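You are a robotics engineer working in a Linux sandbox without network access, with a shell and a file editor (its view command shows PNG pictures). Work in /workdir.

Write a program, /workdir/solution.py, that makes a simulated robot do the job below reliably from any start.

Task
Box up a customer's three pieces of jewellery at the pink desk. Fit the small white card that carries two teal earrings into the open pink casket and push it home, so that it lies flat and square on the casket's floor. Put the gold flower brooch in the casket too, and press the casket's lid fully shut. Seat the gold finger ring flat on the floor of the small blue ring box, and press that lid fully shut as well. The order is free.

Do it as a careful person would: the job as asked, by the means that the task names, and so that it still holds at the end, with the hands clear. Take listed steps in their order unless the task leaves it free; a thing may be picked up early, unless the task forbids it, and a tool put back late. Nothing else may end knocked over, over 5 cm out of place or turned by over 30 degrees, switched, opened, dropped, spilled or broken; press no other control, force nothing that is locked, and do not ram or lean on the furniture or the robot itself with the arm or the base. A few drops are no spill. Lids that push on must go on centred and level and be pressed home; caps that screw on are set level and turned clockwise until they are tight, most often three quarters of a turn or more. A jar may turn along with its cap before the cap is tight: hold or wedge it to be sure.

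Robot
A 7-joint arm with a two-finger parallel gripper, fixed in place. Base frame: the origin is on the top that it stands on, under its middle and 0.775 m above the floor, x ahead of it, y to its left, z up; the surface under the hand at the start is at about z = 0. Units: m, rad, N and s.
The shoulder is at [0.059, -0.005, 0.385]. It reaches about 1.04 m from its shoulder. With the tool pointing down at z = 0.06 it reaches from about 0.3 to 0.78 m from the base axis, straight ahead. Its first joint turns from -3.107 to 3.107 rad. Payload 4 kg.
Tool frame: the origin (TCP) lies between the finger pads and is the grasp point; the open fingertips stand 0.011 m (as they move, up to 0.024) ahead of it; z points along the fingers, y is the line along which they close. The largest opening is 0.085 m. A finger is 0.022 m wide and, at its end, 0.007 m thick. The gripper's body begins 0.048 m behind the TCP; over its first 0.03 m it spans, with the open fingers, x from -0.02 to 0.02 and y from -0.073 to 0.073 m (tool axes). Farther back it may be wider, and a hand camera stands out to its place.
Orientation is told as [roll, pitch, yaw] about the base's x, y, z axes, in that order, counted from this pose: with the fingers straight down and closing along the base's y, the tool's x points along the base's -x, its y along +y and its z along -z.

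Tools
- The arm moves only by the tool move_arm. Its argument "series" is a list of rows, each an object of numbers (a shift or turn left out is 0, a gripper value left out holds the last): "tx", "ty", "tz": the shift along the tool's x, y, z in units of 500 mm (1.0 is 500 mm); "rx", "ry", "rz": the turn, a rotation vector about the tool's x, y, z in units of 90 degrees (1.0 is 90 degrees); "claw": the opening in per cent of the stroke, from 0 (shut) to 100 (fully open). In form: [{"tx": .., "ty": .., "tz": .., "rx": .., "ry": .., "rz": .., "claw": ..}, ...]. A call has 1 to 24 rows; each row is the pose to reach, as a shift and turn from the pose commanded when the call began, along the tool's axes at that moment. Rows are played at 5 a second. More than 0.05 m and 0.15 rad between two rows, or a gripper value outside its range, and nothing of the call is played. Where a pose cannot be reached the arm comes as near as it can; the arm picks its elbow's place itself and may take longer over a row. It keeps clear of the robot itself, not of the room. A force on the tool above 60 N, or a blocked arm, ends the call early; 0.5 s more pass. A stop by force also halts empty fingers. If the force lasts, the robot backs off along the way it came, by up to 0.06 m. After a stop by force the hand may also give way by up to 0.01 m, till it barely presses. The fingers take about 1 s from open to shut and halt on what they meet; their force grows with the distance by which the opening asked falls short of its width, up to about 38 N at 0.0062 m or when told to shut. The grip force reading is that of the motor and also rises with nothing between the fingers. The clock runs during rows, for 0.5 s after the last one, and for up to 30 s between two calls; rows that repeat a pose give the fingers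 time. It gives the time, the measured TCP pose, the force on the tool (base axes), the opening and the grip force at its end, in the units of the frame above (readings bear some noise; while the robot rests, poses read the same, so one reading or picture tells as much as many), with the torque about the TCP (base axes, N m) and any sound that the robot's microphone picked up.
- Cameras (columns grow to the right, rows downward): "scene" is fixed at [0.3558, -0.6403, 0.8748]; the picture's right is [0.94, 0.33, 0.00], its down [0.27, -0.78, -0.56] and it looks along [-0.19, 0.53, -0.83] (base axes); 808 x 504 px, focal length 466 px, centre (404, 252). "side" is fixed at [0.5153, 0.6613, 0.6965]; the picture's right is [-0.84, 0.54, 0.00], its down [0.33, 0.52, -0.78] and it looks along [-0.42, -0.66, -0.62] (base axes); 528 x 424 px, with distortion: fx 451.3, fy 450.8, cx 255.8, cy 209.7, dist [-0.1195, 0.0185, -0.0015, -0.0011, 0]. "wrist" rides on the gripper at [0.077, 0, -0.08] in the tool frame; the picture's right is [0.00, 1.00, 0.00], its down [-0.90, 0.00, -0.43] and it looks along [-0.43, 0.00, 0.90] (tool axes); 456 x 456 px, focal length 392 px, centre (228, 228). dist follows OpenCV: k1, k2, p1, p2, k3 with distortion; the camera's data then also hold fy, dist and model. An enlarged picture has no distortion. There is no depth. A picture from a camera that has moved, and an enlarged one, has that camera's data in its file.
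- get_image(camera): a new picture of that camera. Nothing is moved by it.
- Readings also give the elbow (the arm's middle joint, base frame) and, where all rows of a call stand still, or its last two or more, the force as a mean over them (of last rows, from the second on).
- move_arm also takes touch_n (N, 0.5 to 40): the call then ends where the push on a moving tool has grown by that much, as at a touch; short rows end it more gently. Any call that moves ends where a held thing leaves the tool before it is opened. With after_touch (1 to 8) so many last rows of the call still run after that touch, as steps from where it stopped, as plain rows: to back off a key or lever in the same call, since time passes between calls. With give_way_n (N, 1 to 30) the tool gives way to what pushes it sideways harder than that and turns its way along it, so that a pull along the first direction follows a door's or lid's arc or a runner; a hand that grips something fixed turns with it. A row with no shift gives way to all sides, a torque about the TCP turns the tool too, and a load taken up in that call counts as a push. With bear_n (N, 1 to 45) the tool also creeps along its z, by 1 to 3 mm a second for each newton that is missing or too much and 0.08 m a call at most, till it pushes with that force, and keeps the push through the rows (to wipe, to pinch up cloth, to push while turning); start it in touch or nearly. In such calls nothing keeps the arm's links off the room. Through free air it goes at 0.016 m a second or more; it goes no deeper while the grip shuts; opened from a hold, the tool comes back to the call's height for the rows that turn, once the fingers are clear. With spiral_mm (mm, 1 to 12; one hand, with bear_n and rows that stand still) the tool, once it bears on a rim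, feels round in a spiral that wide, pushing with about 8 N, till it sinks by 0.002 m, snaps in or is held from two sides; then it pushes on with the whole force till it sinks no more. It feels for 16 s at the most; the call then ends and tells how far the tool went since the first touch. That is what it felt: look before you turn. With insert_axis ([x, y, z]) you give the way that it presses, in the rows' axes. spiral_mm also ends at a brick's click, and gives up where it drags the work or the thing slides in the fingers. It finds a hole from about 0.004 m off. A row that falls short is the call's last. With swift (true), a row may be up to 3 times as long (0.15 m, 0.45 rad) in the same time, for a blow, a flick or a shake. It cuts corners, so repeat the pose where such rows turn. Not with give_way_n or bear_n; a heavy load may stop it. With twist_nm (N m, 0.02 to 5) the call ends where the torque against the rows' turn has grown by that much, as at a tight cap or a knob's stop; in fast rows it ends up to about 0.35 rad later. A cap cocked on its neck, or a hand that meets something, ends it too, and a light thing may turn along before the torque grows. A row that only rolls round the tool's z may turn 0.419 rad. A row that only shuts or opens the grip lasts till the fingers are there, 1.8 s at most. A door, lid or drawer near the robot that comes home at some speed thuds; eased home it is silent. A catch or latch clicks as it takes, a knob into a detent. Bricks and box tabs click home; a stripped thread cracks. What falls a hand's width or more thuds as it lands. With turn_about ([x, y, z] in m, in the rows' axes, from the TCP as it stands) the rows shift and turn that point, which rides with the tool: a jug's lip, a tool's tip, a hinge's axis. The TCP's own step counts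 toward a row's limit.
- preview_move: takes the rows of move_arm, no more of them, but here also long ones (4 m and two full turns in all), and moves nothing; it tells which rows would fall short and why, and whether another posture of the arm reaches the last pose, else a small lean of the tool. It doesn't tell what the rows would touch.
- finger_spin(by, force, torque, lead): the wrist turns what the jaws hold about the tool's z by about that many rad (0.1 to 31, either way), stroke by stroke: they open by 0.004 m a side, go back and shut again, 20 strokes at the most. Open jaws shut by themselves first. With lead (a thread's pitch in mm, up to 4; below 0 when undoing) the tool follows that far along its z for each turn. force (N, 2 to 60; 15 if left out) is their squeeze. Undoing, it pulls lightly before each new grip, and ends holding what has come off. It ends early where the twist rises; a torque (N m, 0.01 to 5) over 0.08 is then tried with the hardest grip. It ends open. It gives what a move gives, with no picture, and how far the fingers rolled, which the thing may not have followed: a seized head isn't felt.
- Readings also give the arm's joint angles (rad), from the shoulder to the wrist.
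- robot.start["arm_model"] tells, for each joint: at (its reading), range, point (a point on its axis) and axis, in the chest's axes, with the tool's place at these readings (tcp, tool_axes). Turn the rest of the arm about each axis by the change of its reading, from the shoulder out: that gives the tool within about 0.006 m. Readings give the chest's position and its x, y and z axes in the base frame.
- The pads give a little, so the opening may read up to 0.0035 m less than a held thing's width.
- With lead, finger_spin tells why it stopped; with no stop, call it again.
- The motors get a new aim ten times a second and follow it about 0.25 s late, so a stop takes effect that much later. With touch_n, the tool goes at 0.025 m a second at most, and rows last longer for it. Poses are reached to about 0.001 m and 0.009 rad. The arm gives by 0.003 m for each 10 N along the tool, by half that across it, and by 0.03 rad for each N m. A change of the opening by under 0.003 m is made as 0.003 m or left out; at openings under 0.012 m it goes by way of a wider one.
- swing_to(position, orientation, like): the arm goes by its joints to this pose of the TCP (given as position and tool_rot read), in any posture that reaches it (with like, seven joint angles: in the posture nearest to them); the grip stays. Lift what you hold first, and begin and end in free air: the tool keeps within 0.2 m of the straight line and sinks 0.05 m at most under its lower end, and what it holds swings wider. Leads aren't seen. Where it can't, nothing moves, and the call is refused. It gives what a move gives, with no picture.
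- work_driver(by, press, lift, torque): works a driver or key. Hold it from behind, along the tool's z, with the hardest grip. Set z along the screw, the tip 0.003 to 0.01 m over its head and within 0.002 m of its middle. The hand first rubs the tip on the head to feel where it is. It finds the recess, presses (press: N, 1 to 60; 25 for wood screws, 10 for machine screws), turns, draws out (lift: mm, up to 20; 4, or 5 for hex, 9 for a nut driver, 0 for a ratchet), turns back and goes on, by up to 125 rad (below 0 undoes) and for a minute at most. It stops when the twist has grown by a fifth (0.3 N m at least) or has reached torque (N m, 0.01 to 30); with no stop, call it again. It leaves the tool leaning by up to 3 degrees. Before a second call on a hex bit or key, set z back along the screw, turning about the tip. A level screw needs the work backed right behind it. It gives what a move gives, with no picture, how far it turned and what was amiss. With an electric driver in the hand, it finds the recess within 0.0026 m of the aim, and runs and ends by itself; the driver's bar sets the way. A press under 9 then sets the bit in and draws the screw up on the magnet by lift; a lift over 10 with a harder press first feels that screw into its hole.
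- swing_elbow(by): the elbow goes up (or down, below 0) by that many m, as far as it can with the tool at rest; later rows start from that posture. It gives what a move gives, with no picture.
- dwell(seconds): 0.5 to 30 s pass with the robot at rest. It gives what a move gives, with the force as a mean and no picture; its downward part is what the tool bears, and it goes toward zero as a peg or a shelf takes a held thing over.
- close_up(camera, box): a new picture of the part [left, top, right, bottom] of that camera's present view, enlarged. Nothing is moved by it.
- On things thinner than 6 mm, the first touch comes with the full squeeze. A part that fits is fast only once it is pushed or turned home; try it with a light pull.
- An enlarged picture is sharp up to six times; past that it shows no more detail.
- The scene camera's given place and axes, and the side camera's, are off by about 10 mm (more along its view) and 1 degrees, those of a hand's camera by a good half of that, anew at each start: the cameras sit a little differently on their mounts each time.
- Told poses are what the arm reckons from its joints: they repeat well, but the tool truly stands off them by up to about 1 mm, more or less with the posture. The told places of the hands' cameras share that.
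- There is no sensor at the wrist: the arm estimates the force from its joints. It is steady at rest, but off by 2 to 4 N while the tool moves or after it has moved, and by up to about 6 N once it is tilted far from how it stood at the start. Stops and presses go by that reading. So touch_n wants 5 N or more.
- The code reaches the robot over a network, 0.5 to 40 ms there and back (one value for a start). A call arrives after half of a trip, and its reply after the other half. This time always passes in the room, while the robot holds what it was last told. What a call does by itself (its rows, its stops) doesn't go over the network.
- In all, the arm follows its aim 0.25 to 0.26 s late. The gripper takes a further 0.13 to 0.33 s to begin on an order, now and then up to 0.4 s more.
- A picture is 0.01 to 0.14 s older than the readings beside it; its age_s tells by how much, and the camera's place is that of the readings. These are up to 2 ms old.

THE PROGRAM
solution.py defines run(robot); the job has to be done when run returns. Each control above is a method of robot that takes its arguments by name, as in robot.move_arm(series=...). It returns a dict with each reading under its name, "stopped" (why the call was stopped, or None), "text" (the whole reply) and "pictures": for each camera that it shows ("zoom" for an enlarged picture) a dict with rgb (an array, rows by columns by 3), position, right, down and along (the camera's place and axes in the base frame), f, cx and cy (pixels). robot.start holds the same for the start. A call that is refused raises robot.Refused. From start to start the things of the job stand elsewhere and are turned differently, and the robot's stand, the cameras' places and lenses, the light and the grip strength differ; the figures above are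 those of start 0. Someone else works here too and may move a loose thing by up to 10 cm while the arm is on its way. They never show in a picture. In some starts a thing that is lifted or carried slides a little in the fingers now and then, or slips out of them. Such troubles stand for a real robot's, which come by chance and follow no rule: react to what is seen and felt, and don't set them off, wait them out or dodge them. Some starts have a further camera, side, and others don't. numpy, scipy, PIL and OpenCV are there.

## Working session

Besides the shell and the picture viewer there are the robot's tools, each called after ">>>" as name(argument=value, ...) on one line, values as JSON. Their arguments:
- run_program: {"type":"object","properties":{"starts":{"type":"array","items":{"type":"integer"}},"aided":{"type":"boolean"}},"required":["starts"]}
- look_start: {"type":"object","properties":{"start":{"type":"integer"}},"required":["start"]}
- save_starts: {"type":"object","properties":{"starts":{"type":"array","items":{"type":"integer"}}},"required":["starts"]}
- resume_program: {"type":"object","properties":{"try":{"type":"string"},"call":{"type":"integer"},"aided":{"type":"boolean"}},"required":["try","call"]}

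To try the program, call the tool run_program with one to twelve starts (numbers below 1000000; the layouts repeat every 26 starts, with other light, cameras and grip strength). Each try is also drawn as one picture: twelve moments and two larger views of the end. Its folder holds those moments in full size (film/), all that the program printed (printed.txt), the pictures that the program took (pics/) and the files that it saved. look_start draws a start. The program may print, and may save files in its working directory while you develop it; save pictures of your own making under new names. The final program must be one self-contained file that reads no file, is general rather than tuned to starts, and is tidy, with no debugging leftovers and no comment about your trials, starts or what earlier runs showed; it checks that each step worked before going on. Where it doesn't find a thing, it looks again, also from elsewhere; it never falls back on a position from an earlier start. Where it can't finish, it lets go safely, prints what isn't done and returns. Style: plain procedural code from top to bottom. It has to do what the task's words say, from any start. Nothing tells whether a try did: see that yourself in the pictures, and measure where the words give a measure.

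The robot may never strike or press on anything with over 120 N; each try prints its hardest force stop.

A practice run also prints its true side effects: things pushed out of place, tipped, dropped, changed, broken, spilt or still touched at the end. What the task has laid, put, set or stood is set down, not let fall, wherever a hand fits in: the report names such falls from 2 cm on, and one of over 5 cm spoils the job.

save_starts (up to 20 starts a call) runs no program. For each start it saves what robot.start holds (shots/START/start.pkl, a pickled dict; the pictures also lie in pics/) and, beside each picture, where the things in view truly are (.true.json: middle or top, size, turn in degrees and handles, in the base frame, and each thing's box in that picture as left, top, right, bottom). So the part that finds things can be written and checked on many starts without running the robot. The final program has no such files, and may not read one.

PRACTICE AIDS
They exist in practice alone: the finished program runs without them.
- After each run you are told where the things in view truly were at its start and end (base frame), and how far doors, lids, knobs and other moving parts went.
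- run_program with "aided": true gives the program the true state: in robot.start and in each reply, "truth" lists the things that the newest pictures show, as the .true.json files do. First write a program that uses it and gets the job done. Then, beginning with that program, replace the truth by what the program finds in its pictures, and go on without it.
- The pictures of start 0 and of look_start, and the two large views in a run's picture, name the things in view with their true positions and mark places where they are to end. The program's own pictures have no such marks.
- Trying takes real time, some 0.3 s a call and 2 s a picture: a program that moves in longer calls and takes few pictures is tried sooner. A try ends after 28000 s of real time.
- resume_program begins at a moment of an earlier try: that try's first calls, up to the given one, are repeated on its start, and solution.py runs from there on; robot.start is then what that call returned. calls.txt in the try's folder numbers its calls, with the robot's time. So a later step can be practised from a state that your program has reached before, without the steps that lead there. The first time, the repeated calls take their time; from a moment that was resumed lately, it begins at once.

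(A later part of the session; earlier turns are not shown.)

```bash
cd /workdir; wc -l src/*.py; cat build.sh; cat src/a_head.py src/b_see.py
```

```text
  170 src/a_head.py
  213 src/b_see.py
  143 src/c_map.py
  264 src/d_move.py
  194 src/e_find.py
  342 src/f_job.py
   66 src/z_dev.py
 1392 total
#!/bin/bash
cd /workdir; cat src/[a-f]_*.py > core.py
if [ "$1" = dev ]; then cat core.py src/z_dev.py $2 > solution.py; else cp core.py solution.py; fi
python3 -c "import solution"
"""Box up a ring, a brooch and an earring card, and shut the two boxes.

The wrist camera surveys the desk, is calibrated on the gripper's own fingers, and finds the
pieces, the boxes and the free space. Every grasp and every placing is then planned clear of the
surroundings, aimed with a fresh close look, made by touch and checked afterwards.

Lengths are in metres and angles in radians. A pose on the desk is (x, y, direction).
"""
from types import SimpleNamespace as Record

import cv2
import numpy as np
from scipy import ndimage
from scipy.optimize import least_squares
from scipy.spatial.transform import Rotation

# The robot and its stand.
ARM_AXIS = np.array([0.06, 0.0])
SHOULDER_HEIGHT = 0.385
WRIST_BACK, WRIST_NEAREST, WRIST_REACH = 0.3095, 0.247, 0.70
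MAX_AZIMUTH = np.radians(99)
MAX_TWIST = 2.7
STROKE = 0.085
PAD_HALF, PAD_THICK = 0.011, 0.0063
POLE = np.array([-0.066, 0.186])
STAND = [((0.010, 0.0555, 0.0875), (0.107, 0.175, 0.0175)),
         ((0.0, 0.0, 0.035), (0.10, 0.10, 0.035)),
         ((*ARM_AXIS, 0.3), (0.046, 0.046, 0.2)),
         ((*POLE, 0.5), (0.028, 0.028, 0.4))]
LENS = np.array([0.077, 0.0, -0.0798])
LENS_AXES = np.array([[0.0, 1.0, 0.0], [-0.9029, 0.0, -0.4298], [-0.4298, 0.0, 0.9029]]).T
FINGERS_DOWN = np.diag([-1.0, 1.0, -1.0])
UP = np.array([0.0, 0.0, 1.0])
HOVER = 0.065

# The boxes: x points from the middle to the hinge; half is the outer half size.
WALL = 0.003
LID_OPEN = np.radians(100)
BOXES = {
    'ring box': Record(half=np.array([0.024, 0.024]), floor=0.012, rim=0.020, lid=0.018),
    'casket': Record(half=np.array([0.040, 0.0575]), floor=0.024, rim=0.040, lid=0.0215),
}

# The pieces: x runs along the card towards its lettering. The pads come down at the opening, close
# at the gap over the desk, take the piece at hold on its x and stand grip apart; push (N) sends it home.
PIECES = {
    'ring': Record(box='ring box', half=np.array([0.012, 0.012]), round=True,
                   opening=0.036, gap=0.0008, hold=0.0, grip=0.022, push=8),
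    'brooch': Record(box='casket', half=np.array([0.020, 0.020]), round=True,
                     opening=0.054, gap=0.0012, hold=0.0, grip=0.038, push=0),
    'card': Record(box='casket', half=np.array([0.0325, 0.025]), round=False,
                   opening=0.044, gap=0.0022, hold=-0.007, grip=0.030, push=15),
}
PITCHES = np.radians(np.arange(-35, 36, 5))
RELEASE, BOX_PLAY = 0.004, 0.005
CARD_SHIFT, CARD_HOME = 0.019, 0.0115
BOX_SLIDE = 0.033
LID_PUSHES = (18, 30)

# The map of what stands on the desk.
CELL, MAP_HALF, MAP_TOP = 0.004, 0.8, 0.24
MAP_SIZE = round(2 * MAP_HALF / CELL)
MAP_RADII = CELL * np.arange(6)
MAX_VIEWS = 40


class Trouble(Exception):
    """A step did not go as it should have."""


# ---------------------------------------------------------------------------------- geometry

def wrap(angle):
    return (angle + np.pi) % (2 * np.pi) - np.pi


def ramp(value, low, high):
    return np.clip((value - low) / (high - low), 0, 1)


def turn(axis, angle):
    """Rotation matrices about one axis, for one angle or an array of them."""
    angle = np.asarray(angle, float)
    vectors = angle.reshape(-1, 1) * np.eye(3)['xyz'.index(axis)]
    return Rotation.from_rotvec(vectors).as_matrix().reshape(angle.shape + (3, 3))


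def placed(points, pose):
    """Points of a thing in the base frame, for one pose or an array of poses."""
    pose = np.asarray(pose)
    return points @ turn('z', -pose[..., 2]) + (pose * [1, 1, 0])[..., None, :]


def lattice(*axes):
    return np.stack(np.meshgrid(*axes, indexing='ij'), -1).reshape(-1, len(axes))


def circle(radius, z, count=16, first=0.0, last=2 * np.pi):
    angles = np.linspace(first, last, count, endpoint=False)
    return np.c_[radius * np.cos(angles), radius * np.sin(angles), np.full(count, z)]


def side(half, z, index, count=8, share=0.8):
    """Points along one side of a level rectangle: 0 is the +x side, then anticlockwise."""
    along = np.linspace(-share, share, count)
    x, y = [(1, along), (along, 1), (-1, along), (along, -1)][index]
    return np.stack(np.broadcast_arrays(x * half[0], y * half[1], z), -1)


def fingertip(opening):
    """How far the fingertips stand ahead of the TCP at this opening."""
    return np.sqrt(0.0575 ** 2 - (0.037 - (0.0853 - opening) / 2) ** 2) - 0.033


def lid_frame(box, angle):
    """The hinge and the lid's axes in the frame of its box; the shut lid lies along -x."""
    return np.array([box.half[0], 0, box.rim + 0.001]), turn('y', angle)


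def relative(pose, frame):
    """The place of a pose in the frame of another."""
    return (pose[:2] - frame[:2]) @ turn('z', frame[2])[:2, :2]


def inside(job, box, pose, margin=0.0):
    return (abs(relative(pose, job.poses[box])) < BOXES[box].half - WALL - margin).all()


def open_boxes(job):
    return [box for box in BOXES if box in job.poses and job.lids[box] > 0]


def floor_under(job, pose):
    """The height of what a piece at this pose lies on: the floor of a box, or the desk."""
    return max([BOXES[box].floor for box in open_boxes(job) if inside(job, box, pose)], default=0.0)


def box_solids(name, pose, lid_angle):
    """The walls and the lid of a box, each as (centre, axes, half size)."""
    box = BOXES[name]
    (x, y), z = box.half, box.rim / 2
    hinge, lid_axes = lid_frame(box, lid_angle)
    parts = [((sign * (x - WALL / 2), 0, z), np.eye(3), (WALL / 2, y, z)) for sign in (-1, 1)]
    parts += [((0, sign * (y - WALL / 2), z), np.eye(3), (x, WALL / 2, z)) for sign in (-1, 1)]
    parts.append((hinge + lid_axes @ [-x, 0, box.lid / 2], lid_axes, (x + 0.001, y, box.lid / 2)))
    return [(placed(np.array([centre]), pose)[0], turn('z', pose[2]) @ axes, np.array(half))
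            for centre, axes, half in parts]


def solids(job, without=None):
    """The stand and the boxes that have been found."""
    found = [(np.array(centre), np.eye(3), np.array(half)) for centre, half in STAND]
    for name in BOXES:
        if name in job.poses and name != without:
            found += box_solids(name, job.poses[name], job.lids[name])
    return found


def hidden(points, eye, blocks):
    """Whether one of the blocks stands between the eye and each point."""
    covered = np.zeros(np.broadcast(points, eye).shape[:-1], bool)
    for centre, axes, half in blocks:
        start = (eye - centre) @ axes
        way = (points - eye) @ axes + 1e-12
        near, far = (-half - start) / way, (half - start) / way
        enter, leave = np.minimum(near, far).max(-1), np.maximum(near, far).min(-1)
        covered = covered | ((enter < leave) & (leave > 0) & (enter < 0.99))
    return covered


# ------------------------------------------------------------------------------------ seeing

def make_view(picture, blocks):
    """A picture with its camera's data and with how much each pixel is of each colour."""
    rgb = np.asarray(picture['rgb'], np.float32)
    logs = np.log(cv2.GaussianBlur(rgb, (0, 0), 0.7) + 6)
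    red, blue = logs[..., 0] - logs[..., 1], logs[..., 2] - logs[..., 1]
    colours = {
        'gold': ramp(-blue, 0.05, 0.45) * ramp(red, -0.1, 0.05),
        'teal': ramp(-red, 0.1, 0.5) * ramp(blue, 0.35, 0.15),
        'blue': ramp(blue, 0.1, 0.3) * ramp(red, 0.1, -0.1),
        'pale': ramp(abs(red), 0.35, 0.2) * ramp(abs(blue + 0.05), 0.45, 0.25),
        'pink': ramp(red, 0.2, 0.4) * ramp(blue, -0.2, -0.05),
        'wine': ramp(red, 0.45, 0.65) * ramp(blue, -0.1, 0.0),
        'light': logs[..., 1],
        'warm': -blue,
        'brass': -blue - 0.5 * logs[..., 1],
    }
    colours['wine or gold'] = np.maximum(colours['wine'], colours['gold'])
    return Record(rgb=rgb, blocks=blocks, peaks={}, colours=colours, shades=np.dstack([logs[..., 1], red, blue]),
                  eye=np.array(picture['position']), focal=picture['f'],
                  axes=np.array([picture['right'], picture['down'], picture['along']]).T,
                  centre=np.array([picture['cx'], picture['cy']]) - 0.5)


def project(view, points):
    local = (points - view.eye) @ view.axes
    return local[..., :2] / np.maximum(local[..., 2:], 1e-3) * view.focal + view.centre


def in_picture(view, points, border=2):
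    pixels = project(view, points)
    return ((pixels > border) & (pixels < np.array(view.rgb.shape[1::-1]) - 1 - border)).all(-1)


def sample(image, pixels):
    pixels = pixels.astype(np.float32)
    return cv2.remap(image, pixels[..., 0], pixels[..., 1], cv2.INTER_LINEAR)


def from_above(view, image, corner, cell, size, z):
    """The image laid on the level z, as a square array indexed by x and y from the corner."""
    plane = np.array([[0, cell, corner[0]], [cell, 0, corner[1]], [0, 0, z]])
    plane[:, 2] -= view.eye
    camera = np.array([[view.focal, 0, view.centre[0]], [0, view.focal, view.centre[1]], [0, 0, 1]])
    warp = camera @ view.axes.T @ plane
    laid = cv2.warpPerspective(image, warp, (size, size), flags=cv2.INTER_LINEAR | cv2.WARP_INVERSE_MAP)
    steps = np.arange(size, dtype=np.float32)
    return laid * (warp[2, 0] * steps + warp[2, 1] * steps[:, None] + warp[2, 2] > 0)


def calibrate(views, opening):
    """The wrist camera's shift and turn on its mount, from the fingers' outline on the desk."""
    redness = np.max([view.rgb[..., 0] - view.rgb[..., 1] for view in views], 0)
    desk = cv2.GaussianBlur(redness, (0, 0), 0.7) > 0.55 * np.median(redness)
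    distance = ndimage.distance_transform_edt(desk) - ndimage.distance_transform_edt(~desk)
    distance = cv2.GaussianBlur(distance - 0.5 * np.sign(distance), (0, 0), 1.0)
    inner, tip = opening / 2, fingertip(opening)
    outline = np.vstack([
        lattice([PAD_HALF], inner + np.linspace(0.001, 0.005, 6), [tip - 0.0039]),
        lattice(np.linspace(-0.004, 0.004, 6), [inner], [tip]),
        lattice([-PAD_HALF], [inner], tip - np.linspace(0.007, 0.022, 8)),
        lattice([PAD_HALF], [inner + PAD_THICK], tip - np.linspace(0.0045, 0.0065, 2))])
    outline = np.vstack([outline, outline * [1, -1, 1]])

    def misfit(fix):
        lens = Record(eye=LENS + fix[:3], axes=Rotation.from_rotvec(fix[3:]).as_matrix() @ LENS_AXES,
                      focal=views[0].focal, centre=views[0].centre)
        off = ndimage.map_coordinates(distance, project(lens, outline).T[::-1], order=1, mode='nearest')
        return np.r_[off / 1.5, fix[:3] @ LENS_AXES / [0.004, 0.004, 0.008], fix[3:] / 0.006]

    fix = np.zeros(6)
    for scale in (10, 3, 1):
        fix = least_squares(misfit, fix, loss='soft_l1', f_scale=scale, x_scale=0.001).x
    if np.mean(misfit(fix) ** 2) > 0.8:
        raise Trouble('the fingers did not stand out against the desk')
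    return fix


def correct(view, fix):
    """Move a wrist view's camera to where the calibration puts it."""
    tool = view.axes @ LENS_AXES.T
    view.eye = view.eye + tool @ fix[:3]
    view.axes = tool @ Rotation.from_rotvec(fix[3:]).as_matrix() @ LENS_AXES
    return view


def marks(name):
    """What a thing looks like: tests, each a colour, a constant and weighted sets of points.

    A test comes to about 1 on the thing and to 0 or less elsewhere.
    """
    arcs = [(k * np.pi / 3, (k + 1) * np.pi / 3) for k in range(6)]
    if name == 'ring':
        band, hole, outside = (circle(radius, 0.004) for radius in (0.0095, 0.003, 0.014))
        return [('brass', 0, (2.6, circle(0.0095, 0.004, 4, *arc)), (-1.3, circle(0.014, 0.004, 4, *arc)),
                 (-1.3, circle(0.004, 0.004, 4, *arc))) for arc in arcs] \
            + [('warm', 0, (6, band), (-6, outside)), ('warm', 1.2, (6, outside), (-6, hole)),
               ('light', 1.1, (2.5, outside), (-2.5, hole)), ('gold', 1.2, (-1.5, outside))] \
            + [('gold', 1.5, (5, outside), (-5, np.roll(outside, k, 0)[[0, 1, 8, 9]])) for k in (0, 2, 4, 6)]
    if name == 'brooch':
        return [('gold', 0, (1.1, circle(0.0165, 0.005, 6, *arc)), (-1.1, circle(0.023, 0.005, 6, *arc))) for arc in arcs] \
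            + [('gold', 0, (1.2, circle(0.010, 0.007)))]
    if name == 'card':
        drops = [lattice(np.linspace(-0.013, 0.001, 5), [y], [0.005]) for y in (-0.0107, 0.0107)]
        studs = lattice([0.0105], [-0.0107, 0.0107], [0.003])
        return [('teal', 0, (1.1, drop), (-1.1, drop + [0, y, 0])) for drop in drops for y in (-0.009, 0.009)] \
            + [('gold', 0, (1.7, studs), (-1.7, studs - [0.03, 0, 0]))] \
            + [('pale', 0, (1.0, side(PIECES[name].half - 0.004, 0.001, k))) for k in range(4)]
    box = BOXES[name]
    hinge, lid_axes = lid_frame(box, LID_OPEN - np.linspace(0, 0.01 / box.half[0] / 2, 5))
    clasp = hinge + np.vstack([lid_axes @ [-2 * box.half[0] - 0.002, y, 0.003] for y in (-0.003, 0.003)])
    beside = np.vstack([clasp + [0, y, 0] for y in (-0.018, 0.018)])
    tests = [('gold', 0, (4.5, clasp), (-4.5, beside))]
    for k in (1, 2, 3):
        rim = side(box.half - WALL / 2, box.rim, k)
        if name == 'ring box':
            tests.append(('blue', 0, (1.3, rim), (-1.3, side(box.half + 0.012, box.rim, k))))
        else:
            within, lining = (side(box.half - steps * WALL, box.rim, k) for steps in (3, 6))
            tests += [('light', 0, (1.6, rim), (-1.6, within)), ('wine or gold', 0, (1.1, lining))]
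    if name == 'ring box':
        lining = lattice([-0.013, -0.004], [-0.013, 0, 0.013], [box.floor])
        return tests + [('pale', 0, (1.0, lining)), ('blue', 0, (1.6, beside))]
    front = hinge + lattice([-2 * box.half[0]], np.linspace(-0.045, 0.045, 10), [0.012]) @ lid_axes[1].T
    return tests + [('wine or gold', 1.4, (-2.5, front))]


def scan(view, name, centre, reach, base=0.0, cell=0.002):
    """The poses within reach of the centre that best fit a thing's marks, as (score, pose), best first."""
    tests = marks(name)
    border = int(0.085 / cell)
    count = 2 * int(reach / cell) + 1
    corner = np.asarray(centre[:2]) - cell * (count // 2 + border)
    blur = max(0.3, 0.4 * cell * view.focal / (view.eye[2] - base))
    layers = {}

    def mean(colour, points, direction):
        key = colour, points[0, 2]
        if key not in layers:
            image = cv2.GaussianBlur(view.colours[colour], (0, 0), blur)
            layers[key] = from_above(view, image, corner, cell, count + 2 * border, base + key[1])
        shifts = np.round(placed(points, (0, 0, direction))[:, :2] / cell).astype(int) + border
        return sum(layers[key][i:i + count, j:j + count] for i, j in shifts) / len(shifts)

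    scores, directions = np.zeros((2, count, count))
    is_round = name in PIECES and PIECES[name].round
    for direction in [0.0] if is_round else np.radians(np.arange(0, 360, 5)):
        total = 0
        for colour, constant, *terms in tests:
            value = constant + sum(weight * mean(colour, points, direction) for weight, points in terms)
            total = total + 1 / np.maximum(value, 0.03)
        directions[len(tests) / total > scores] = direction
        scores = np.maximum(scores, len(tests) / total)
    whole = from_above(view, np.ones_like(view.colours['pale']), corner + cell * border, cell, count, base)
    scores *= ndimage.minimum_filter(whole, int(0.03 / cell), mode='nearest') > 0.9
    peaks = []
    for _ in range(3):
        index = np.unravel_index(scores.argmax(), scores.shape)
        peaks.append((scores[index], np.r_[corner + cell * (border + np.array(index)), directions[index]]))
        cv2.circle(scores, (int(index[1]), int(index[0])), int(0.03 / cell), 0, -1)
    return peaks


def outline(name):
    """Points on a thing's level edges and the outward direction at each."""
    box = BOXES.get(name)
    if name == 'card':
        rectangles = [(PIECES[name].half, 0.001)]
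    elif name == 'ring box':
        rectangles = [(box.half, box.rim), (box.half, 0.0)]
    else:
        rectangles = [(box.half, box.rim), (box.half - WALL, box.rim), (box.half - WALL, box.floor)]
    points = [side(half, z, k, 14, 1 - 0.004 / max(half)) for half, z in rectangles for k in range(4)]
    normals = [np.tile(circle(1, 0, 4)[k], (14, 1)) for _ in rectangles for k in range(4)]
    return np.vstack(points), np.vstack(normals)


def fit_edges(view, name, pose, blocks, base=0.0, spread=(0.002, 0.002, 0.04)):
    """Settle a pose on the edges that can be seen, with some play in size; also gives their crispness (0 to 1)."""
    points, normals = outline(name)
    points = points + [0, 0, base]
    seen = np.ones(len(points), bool)
    image = {'ring box': view.colours['blue'], 'card': view.colours['pale'], 'casket': view.shades}[name]
    if name == 'ring box':
        # Its silhouette is the foot of the walls that face the camera and the rim of the others.
        facing = ((view.eye - placed(points, pose)) * placed(normals, pose * [0, 0, 1])).sum(1) > 0
        seen = facing == (points[:, 2] == 0)
    if name in BOXES:
        seen &= (normals[:, 0] < 0.5) | (points[:, 2] == BOXES[name].floor)
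    for shift in (-0.0005, 0.0005):
        where = placed(points + [0, 0, 0.0008] + shift * normals, pose)
        seen &= in_picture(view, where, 12) & ~hidden(where, view.eye, blocks)
    if seen.sum() < 14:
        return pose, 0.0
    points, normals = points[seen], normals[seen]
    pixel = (view.eye[2] - base) / view.focal
    random = np.random.default_rng(0)
    guess, cover = np.r_[pose, 1.0], np.diag(np.square([*spread, 0.015]))
    for gap in np.geomspace(0.0014, max(0.0004, pixel), 10):
        blurred = cv2.GaussianBlur(image, (0, 0), 0.6 * gap / pixel)
        trials = random.multivariate_normal(guess, cover, 600)
        sized = points * np.c_[trials[:, 3], trials[:, 3], np.ones(len(trials))][:, None]
        inner, outer = [sample(blurred, project(view, placed(sized + shift * normals, trials[:, :3])))
                        for shift in (-gap, gap)]
        contrast = np.linalg.norm(inner - outer, axis=-1) if image.ndim == 3 else inner - outer
        crisp = np.tanh(contrast / 0.4).mean(1)
        doubt = 20 * (trials[:, 3] - 1) ** 2 + 15 * np.linalg.norm(trials[:, :2] - pose[:2], axis=1)
        best = trials[np.argsort(doubt - crisp)[:30]]
        guess, cover = best.mean(0), 0.75 * np.cov(best.T) + 0.25 * cover
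    return guess[:3], crisp.max()
```

```bash
cd /workdir; cat src/c_map.py src/d_move.py
```

```text
# -------------------------------------------------------------------------------- free space

def desk_tint(view):
    """The desk's brightness, redness and blueness in a view that shows much of it."""
    bright = (view.colours['pink'] > 0.9) & (view.rgb[..., 0] > 110) & (view.rgb[..., 0] < 245)
    return np.median(view.shades[bright], 0)


def bare_desk(job, view):
    """The pixels that show smooth pink desk, rather than clutter, a box or the robot."""
    light, red, blue = (cv2.GaussianBlur(view.shades, (0, 0), 0.8) - job.tint).transpose(2, 0, 1)
    grain = cv2.blur(abs(view.shades[..., 0] - cv2.GaussianBlur(view.shades[..., 0], (0, 0), 2)), (5, 5))
    rich = red > np.where(view.rgb[..., 0] > 248, -0.3, -0.13)
    bare = rich & (red < 0.25) & (abs(blue + 0.02) < 0.1) & (light > -1.5) & (grain < 0.04)
    rows, columns = bare.shape
    pixels = lattice(np.arange(1.5, rows, 4), np.arange(1.5, columns, 4))[:, ::-1]
    rays = np.c_[(pixels - view.centre) / view.focal, np.ones(len(pixels))] @ view.axes.T
    ground = view.eye - rays * view.eye[2] / np.minimum(rays[:, 2:], -0.2)
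    covered = hidden(ground, view.eye, solids(job) + view.blocks) | (rays[:, 2] > -0.2)
    covered = cv2.dilate(covered.reshape(-1, len(np.arange(1.5, columns, 4))).astype(np.uint8), None)
    bare &= cv2.resize(covered, (columns, rows)) == 0
    return cv2.morphologyEx(bare.astype(np.float32), cv2.MORPH_OPEN, np.ones((5, 5), np.uint8))


def carve(job, view):
    """Lower the map wherever this view looks through to the bare desk."""
    bare = bare_desk(job, view)
    for z in np.arange(0, min(MAP_TOP, view.eye[2] - 0.05), 0.006):
        through = from_above(view, bare, (-MAP_HALF, -MAP_HALF), CELL, MAP_SIZE, z) > 0.9
        job.carved[through & (job.carved > z)] = z


def recarve(job):
    job.carved = np.full((MAP_SIZE, MAP_SIZE), MAP_TOP, np.float32)
    for view in job.views:
        carve(job, view)


def cells_of(points):
    index = np.clip(np.round((points[..., :2] + MAP_HALF) / CELL).astype(int), 0, MAP_SIZE - 1)
    return index[..., 0], index[..., 1]


def bare_share(job, centre, radius):
    """How much of a circle on the desk has been seen bare."""
    return np.mean(job.carved[cells_of(circle(radius, 0, 24)[:, :2] + centre[:2])] == 0)


def update_heights(job):
    """The desk's extent, and the clutter's greatest height within each of MAP_RADII of each cell."""
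    bare = cv2.morphologyEx((job.carved == 0).astype(np.uint8), cv2.MORPH_OPEN, np.ones((4, 4), np.uint8))
    parts = ndimage.label(cv2.dilate(bare, np.ones((5, 5), np.uint8)))[0] * bare
    largest = parts == np.bincount(parts[parts > 0]).argmax()
    corners = cv2.boxPoints(cv2.minAreaRect(cv2.findNonZero(largest.astype(np.uint8))))
    job.desk = cv2.fillConvexPoly(np.zeros_like(bare), corners.round().astype(np.int32), 1) > 0
    # What has not been seen is taller far away, and empty only off the desk's edge by the arm or by a piece.
    steps = CELL * np.arange(MAP_SIZE) - MAP_HALF
    far = np.hypot(steps[:, None] - ARM_AXIS[0], steps - ARM_AXIS[1]) > 0.55
    for _, pose in (job.last_seen[name] for name in PIECES if name in job.last_seen):
        far &= job.desk | (np.hypot(steps[:, None] - pose[0], steps - pose[1]) > 0.2)
    heights = np.where(far, 1.5 * job.carved, job.desk * job.carved)
    known = [((*STAND[0][0][:2], 0), np.add(STAND[0][1][:2], 0.008))]
    for name, pose in job.poses.items():
        if name in BOXES:
            behind = 0.4 * BOXES[name].half[0] + BOXES[name].lid
            middle = placed(np.array([[behind / 2, 0, 0]]), pose)[0]
            known.append(((*middle[:2], pose[2]), BOXES[name].half + [behind / 2 + 0.008, 0.008]))
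        else:
            known.append((pose, PIECES[name].half + 0.008))
    for pose, (x, y) in known:
        corners = placed(np.array([[x, y, 0], [-x, y, 0], [-x, -y, 0], [x, -y, 0]]), pose)
        cv2.fillConvexPoly(heights, np.stack(cells_of(corners)[::-1], -1).astype(np.int32), 0)
    heights = cv2.morphologyEx(heights, cv2.MORPH_OPEN, np.ones((3, 3), np.uint8))
    job.heights = [cv2.dilate(heights, cv2.getStructuringElement(cv2.MORPH_ELLIPSE, (2 * k + 1, 2 * k + 1)))
                   for k in range(len(MAP_RADII))]


def held_corners(held):
    """Points round the piece in the fingers, in the tool frame."""
    piece = PIECES[held.name]
    rim = circle(piece.half[0], 0, 12) if piece.round else lattice(*[[-1, 0, 1]] * 2, [0]) * [*piece.half, 0]
    level = placed(rim, (0, 0, held.turned)) + held.offset
    return level @ held.lean


def hand_shape(opening, held=None):
    """Points on the outside of the hand in the tool frame, each followed by the margin it wants."""
    inner, tip = opening / 2, fingertip(opening)
    knuckle = np.array([0.061, -0.0635]) + opening / STROKE * np.array([0.007, -0.0235])
    finger = np.array([[PAD_HALF, inner, tip, 0.003],
                       [PAD_HALF, inner + PAD_THICK, tip, 0.003],
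                       [PAD_HALF, inner + PAD_THICK, tip - 0.0062, 0.003],
                       [0.0075, inner + 0.0135, tip - 0.0062, 0.003],
                       [0.0075, inner + 0.0135, tip - 0.034, 0.004],
                       [0.0135, inner + 0.031, tip - 0.048, 0.008],
                       [0.0135, *knuckle, 0.010],
                       [0.0195, 0.0375, -0.1, 0.010]])
    profile = np.vstack([finger[:3], *[np.linspace(a, b, 3, endpoint=False) for a, b in zip(finger[3:], finger[4:])],
                         np.linspace(finger[2], [PAD_HALF, inner + PAD_THICK, tip - 0.0375, 0.004], 4)[1:],
                         np.linspace([0.0195, inner + 0.007, tip - 0.04, 0.006], [0.0195, 0.013, -0.078, 0.01], 3)])
    parts = [profile * [x, y, 1, 1] for x in (-1, 0, 1) for y in (-1, 1)]
    bulky = [circle(0.0375, z, 12) for z in (-0.078, -0.105, -0.13)]
    bulky += [circle(0.046, z, 12) for z in (-0.155, -0.19, -0.23, -0.27)]
    bulky.append(LENS + lattice([-0.021, 0, 0.021], [-0.021, 0, 0.021], [-0.025, 0.005]) @ LENS_AXES.T)
    bulky.append(lattice([0.08], [-0.045, 0, 0.045], [-0.15, -0.2]))
    bulky.append(lattice([-0.05, -0.063], [-0.019, 0, 0.019], [-0.083, -0.12]))
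    parts += [np.c_[points, np.full(len(points), 0.012)] for points in bulky]
    if held:
        corners = held_corners(held)
        parts.append(np.c_[corners, np.full(len(corners), 0.003)])
    return np.vstack(parts)


def hand_blocks(job):
    """What the fingers and the piece in them hide from the wrist camera, as (centre, axes, half size)."""
    inner, tip = job.opening / 2, fingertip(job.opening)
    finger = [((0, inner + 0.0032, tip - 0.019), (0.0115, 0.004, 0.0195)),
              ((0, inner + 0.008, tip - 0.025), (0.008, 0.007, 0.0195)),
              ((0, inner + 0.018, tip - 0.058), (0.02, 0.018, 0.022))]
    blocks = [(job.tcp + job.tool @ np.multiply(centre, [1, sign, 1]), job.tool, np.array(half))
              for centre, half in finger for sign in (-1, 1)]
    if job.held:
        base, pose = held_pose(job)
        half = np.r_[PIECES[job.held.name].half + 0.003, 0.0003]
        blocks.append((np.r_[pose[:2], base], turn('z', pose[2]), half))
    return blocks


def crowding(job, tcps, tools, shape, room=0.0, without=None):
    """How far the hand intrudes on its margins at each pose: 0 is clear, 1 is touching."""
    points = (tcps[..., None, :] + shape[:, :3] @ np.swapaxes(tools, -1, -2)).astype(np.float32)
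    cells = cells_of(points)
    gap = np.full(points.shape[:-1], 1.0)
    for radius, heights in zip(MAP_RADII, job.heights):
        top = heights[cells]
        gap = np.minimum(gap, np.where(top > 0, np.hypot(radius, np.maximum(points[..., 2] - top, 0)), 1))
    for centre, axes, half in solids(job, without):
        beyond = abs((points - centre) @ axes) - half
        gap = np.minimum(gap, np.linalg.norm(np.maximum(beyond, 0), axis=-1) + np.minimum(beyond.max(-1), 0))
    intrusion = np.maximum(1 - gap / (shape[:, 3] + room), 0) ** 2
    return intrusion.max(-1) + 5 * intrusion.mean(-1)


# ------------------------------------------------------------------------------------ moving

def attitude(heading, pitch, roll):
    """Tool axes with the camera towards the heading; a positive pitch lifts the camera's side."""
    return turn('z', np.add(heading, np.pi)) @ FINGERS_DOWN @ turn('y', pitch) @ turn('x', roll)


def angle_between(tools, other):
    return np.arccos(np.clip(((tools * other).sum((-1, -2)) - 1) / 2, -1, 1))


def posture(tcps, tools):
    """Tool poses as the arm takes them: the wrist's radius and azimuth, height, twist and lean."""
    wrist = tcps[..., :2] - WRIST_BACK * tools[..., :2, 2] - ARM_AXIS
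    azimuth = np.arctan2(wrist[..., 1], wrist[..., 0])
    local = turn('z', -azimuth) @ tools
    x, z = local[..., 0], local[..., 2]
    level = x + x[..., 2:] / (1 - z[..., 2:]) * (z - UP)
    twist = np.arctan2(level[..., 1], level[..., 0])
    return np.stack([np.linalg.norm(wrist, axis=-1), azimuth, tcps[..., 2], twist, z[..., 0], z[..., 1]], -1)


def tool_poses(postures):
    radius, azimuth, height, twist, outward, across = postures.T
    z = np.c_[outward, across, -np.sqrt(1 - outward ** 2 - across ** 2)]
    level = np.c_[np.cos(twist), np.sin(twist), 0 * twist]
    x = level - (level * z).sum(1, keepdims=True) / (1 - z[:, 2:]) * (z - UP)
    tools = turn('z', azimuth) @ np.stack([x, np.cross(z, x), z], -1)
    wrist = ARM_AXIS + radius[:, None] * np.c_[np.cos(azimuth), np.sin(azimuth)]
    return np.c_[wrist + WRIST_BACK * tools[:, :2, 2], height], tools


def tool_pose(values):
    tcps, tools = tool_poses(np.array([values]))
    return tcps[0], tools[0]


def farthest(height):
    """The wrist's greatest radius with the TCP at this height."""
    return np.sqrt(WRIST_REACH ** 2 - (height + WRIST_BACK - SHOULDER_HEIGHT) ** 2)


def lowest(tools, opening):
    """How far the lowest corner of the pads lies under the TCP."""
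    corners = lattice([-PAD_HALF, PAD_HALF], np.array([-1, 1]) * (opening / 2 + PAD_THICK), [fingertip(opening)])
    return -(tools[..., 2, :] @ corners.T).min(-1)


def shut_fingers(tools, way):
    """Where the TCP is from the lower front edge of the shut fingers as they push this level way."""
    front = abs(way @ tools)[:, :2] @ [PAD_HALF, PAD_THICK]
    return np.outer(lowest(tools, 0), UP) - np.outer(front, way) - fingertip(0) * tools[:, :, 2] * [1, 1, 0]


def held_pose(job):
    """The height and the pose of the piece in the fingers, as far as they are known."""
    level = job.tool @ job.held.lean.T
    middle = job.tcp + level @ job.held.offset
    return middle[2], np.r_[middle[:2], np.arctan2(level[1, 0], level[0, 0]) + job.held.turned]


def note(job, reply):
    """Keep the robot's newest readings."""
    job.tcp = np.array(reply['position'], float)
    job.tool = Rotation.from_euler('xyz', reply['tool_rot']).as_matrix() @ FINGERS_DOWN
    job.opening = min(max(reply['gripper_width'], 0.0), STROKE)
    job.joints = np.array(reply['joint angles'], float)
    return reply.get('stopped')


def command(job, control, **arguments):
    """Give the robot one order; gives the reason if it was stopped on the way."""
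    try:
        stopped = note(job, getattr(job.robot, control)(**arguments))
    except job.robot.Refused as refusal:
        raise Trouble(f'{control} was refused: {refusal}')
    if stopped and job.held:
        note(job, job.robot.dwell(seconds=0.6))
    if job.held and job.opening < PIECES[job.held.name].grip - 0.008:
        name = job.held.name
        job.last_seen[name] = 0.0, held_pose(job)[1]
        job.held = job.chosen = None
        raise Trouble(f'the {name} slipped out of the fingers')
    return stopped


def rows_for(job, tcps, tools):
    """Poses as the rows of a move from where the tool is."""
    shifts = (tcps - job.tcp) @ job.tool / 0.5
    turns = Rotation.from_matrix(job.tool.T @ tools).as_rotvec() / (np.pi / 2)
    return [dict(zip(('tx', 'ty', 'tz', 'rx', 'ry', 'rz'), row)) for row in np.c_[shifts, turns].tolist()]


def can_reach(job, tcp, tool):
    """Whether some posture of the arm takes this pose without meeting the robot's own body."""
    reply = job.robot.preview_move(series=rows_for(job, tcp[None], tool[None]))
    return 'no clear posture' not in reply['text']


def play(job, tcps, tools, **options):
    """Move through these poses; gives the reason if the move was stopped on the way."""
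    for first in range(0, len(tcps), 24):
        rows = rows_for(job, tcps[first:first + 24], tools[first:first + 24])
        stopped = command(job, 'move_arm', series=rows, **options)
        if stopped:
            return stopped
    return None


def straight(job, tcp, tool, step=0.02, **options):
    swing = Rotation.from_matrix(job.tool.T @ tool).as_rotvec()
    count = int(max(np.linalg.norm(tcp - job.tcp) / step, np.linalg.norm(swing) / 0.08)) + 1
    shares = np.linspace(0, 1, count + 1)[1:, None]
    return play(job, job.tcp + shares * (tcp - job.tcp),
                job.tool @ Rotation.from_rotvec(shares * swing).as_matrix(), **options)


def feel(job, tcp, tool, step=0.001, force=6):
    """Go straight towards a pose; tells whether something firm was met on the way."""
    while straight(job, tcp, tool, step, touch_n=force):
        stop = job.tcp
        if np.linalg.norm(tcp - stop) < 0.0015:
            return False
        probe = stop + (tcp - stop) * min(1, 0.005 / np.linalg.norm(tcp - stop))
        if straight(job, probe, tool, 0.001, touch_n=force) and np.linalg.norm(job.tcp - stop) < 0.0015:
            return True
    return False


def set_fingers(job, opening):
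    if abs(opening - job.opening) > 0.002:
        command(job, 'move_arm', series=[{'claw': 100 * min(opening / STROKE, 1)}])


def glide(start, end, step):
    """Poses between two postures, no farther apart than the step."""
    tcps, tools = tool_poses(np.linspace(start, end, 9))
    longest = max(np.linalg.norm(np.diff(tcps, axis=0), axis=1).max(), angle_between(tools[1:], tools[:-1]).max() / 3.3)
    return tool_poses(np.linspace(start, end, int(8 * longest / step) + 2)[1:])


def drawn_back(tcp, tool, height):
    """The posture reached by drawing the tool back along its axis to this height."""
    result = posture(tcp + tool[:, 2] * max(height - tcp[2], 0) / tool[2, 2], tool)
    result[0] = np.clip(result[0], WRIST_NEAREST, farthest(result[2]))
    return result


def cross(job, tcp, tool):
    """Go up, across and down to a pose; a piece is carried as low as the way allows."""
    start, end = posture(job.tcp, job.tool), posture(tcp, tool)
    low = min(job.tcp[2], tcp[2])
    if not job.held:
        low = min(0.22, low + 0.8 * max(np.linalg.norm(tcp - job.tcp) + 0.1 * abs(end[3] - start[3]) - 0.02, 0))
    shape = hand_shape(job.opening, job.held)
    ways = []
    for height in np.arange(low, max(low, 1.5 * MAP_TOP) + 0.03, 0.015):
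        rise, fall = drawn_back(job.tcp, job.tool, height), drawn_back(tcp, tool, height)
        crowded = crowding(job, *glide(rise, fall, 0.015), shape, room=0.01).max()
        ways.append((crowded + 2 * height, [rise, fall, end]))
        if crowded == 0:
            break
    for goal in min(ways, key=lambda option: option[0])[1]:
        here = posture(job.tcp, job.tool)
        if abs(goal - here)[:3].max() > 0.004 or abs(goal - here).max() > 0.02:
            sinking = goal[2] < min(here[2] - 0.004, 0.2)
            stopped = play(job, *glide(here, goal, 0.016 if sinking else 0.028 if job.held else 0.036))
            if stopped:
                raise Trouble(f'the arm was stopped: {stopped}')
        if abs(job.joints[2]) > 0.8 and abs(job.joints[1]) > 0.3:
            command(job, 'swing_elbow', by=0.3)
        if np.linalg.norm(tool_pose(goal)[0] - job.tcp) > 0.03:
            raise Trouble('the arm fell short of its way')


def swing_in_place(job, like):
    """Take the present pose again with joint angles like these, if the arm finds a way."""
    orientation = Rotation.from_matrix(job.tool @ FINGERS_DOWN).as_euler('xyz')
    try:
        command(job, 'swing_to', position=job.tcp.tolist(), orientation=orientation.tolist(), like=like.tolist())
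    except Trouble as trouble:
        if 'refused' not in str(trouble):
            raise


def unwind(job):
    """In the free air by the arm, raise the elbow and turn back a shoulder or wrist that has flipped over."""
    _, azimuth, _, twist = posture(job.tcp, job.tool)[:4]
    if abs(job.joints[2]) > 2.0:
        cross(job, *tool_pose([0.26, azimuth, 0.337, twist, 0.34, 0]))
        swing_in_place(job, job.joints - job.joints[2] * np.array([1, 0, 1, 0, 0, 0, 0]))
    cross(job, *tool_pose([0.26, azimuth, 0.26, twist, 0.34, 0]))
    command(job, 'swing_elbow', by=0.3)
    if abs(job.joints[4]) > np.pi / 2:
        swing_in_place(job, wrap(job.joints * [1, 1, 1, 1, 1, -1, 1] + [0, 0, 0, 0, np.pi, 0, np.pi]))


def travel(job, tcp, tool):
    """Go to a pose, first unwinding the arm if a joint might run out of range on the way."""
    twist = posture(tcp, tool)[3] - posture(job.tcp, job.tool)[3]
    if abs(job.joints[2]) > 2.0 or abs(job.joints[6] + twist) > 3.0 and abs(twist) > 0.3:
        unwind(job)
    cross(job, tcp, tool)
    for _ in range(3):
        off = np.linalg.norm(tcp - job.tcp) + 0.1 * angle_between(tool, job.tool)
        if off < 0.0025 or straight(job, tcp, tool):
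            break
    if off > 0.005:
        unwind(job)
        raise Trouble('the arm could not reach its pose')


def choose(job, tools, routes, costs, shape, without=None):
    """The option that is within reach, clear of its surroundings and cheapest: (cost, index)."""
    radius, azimuth, height, twist = np.moveaxis(posture(routes, tools[:, None])[..., :4], -1, 0)
    reachable = (radius >= WRIST_NEAREST) & (radius < farthest(height)) \
        & (azimuth < MAX_AZIMUTH) & (abs(twist) < MAX_TWIST)
    costs = costs + 0.3 * ramp(abs(twist[:, 0]), 2.0, MAX_TWIST) + 0.05 * abs(twist[:, 0] - posture(job.tcp, job.tool)[3])
    for tool in job.tried:
        costs = costs + ramp(angle_between(tools, tool), 0.5, 0.0)
    order = np.argsort(costs)
    order = order[reachable.all(1)[order] & np.isfinite(costs[order])]
    best = np.inf, None
    for first in range(0, len(order), 16):
        batch = order[first:first + 16]
        if costs[batch[0]] >= best[0]:
            break
        stations = np.concatenate([routes[batch], (routes[batch, 1:] + routes[batch, :-1]) / 2], 1)
        totals = costs[batch] + 6 * crowding(job, stations, tools[batch, None], shape, without=without).max(1)
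        if totals.min() < best[0]:
            best = totals.min(), batch[totals.argmin()]
    return best


def choose_route(job, tools, routes, costs, shape, without):
    """The index of the best route whose lowest point the arm can take."""
    costs = costs.copy()
    for _ in range(40):
        index = choose(job, tools, routes, costs, shape, without)[1]
        if index is None:
            break
        if can_reach(job, min(routes[index], key=lambda tcp: tcp[2]) - 0.005 * UP, tools[index]):
            return index
        costs[index] = np.inf
    raise Trouble('no way of holding the hand is within reach')


def line_up(job, options, opening, look, without=None):
    """Go to the start of the best route and look again there, until the route holds good."""
    for _ in range(4):
        tools, routes, costs = options()
        index = choose_route(job, tools, routes, costs, hand_shape(opening, job.held), without)
        job.chosen = tools[index]
        travel(job, routes[index, 0], tools[index])
        if not job.held:
            set_fingers(job, opening)
        look()
        tool, route = (values[index] for values in options()[:2])
        if np.linalg.norm(route[0] - job.tcp) < 0.006 and angle_between(tool, job.tool) < 0.1:
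            straight(job, route[0], tool)
            return route, tool
    raise Trouble('things did not stay where they were seen')
```

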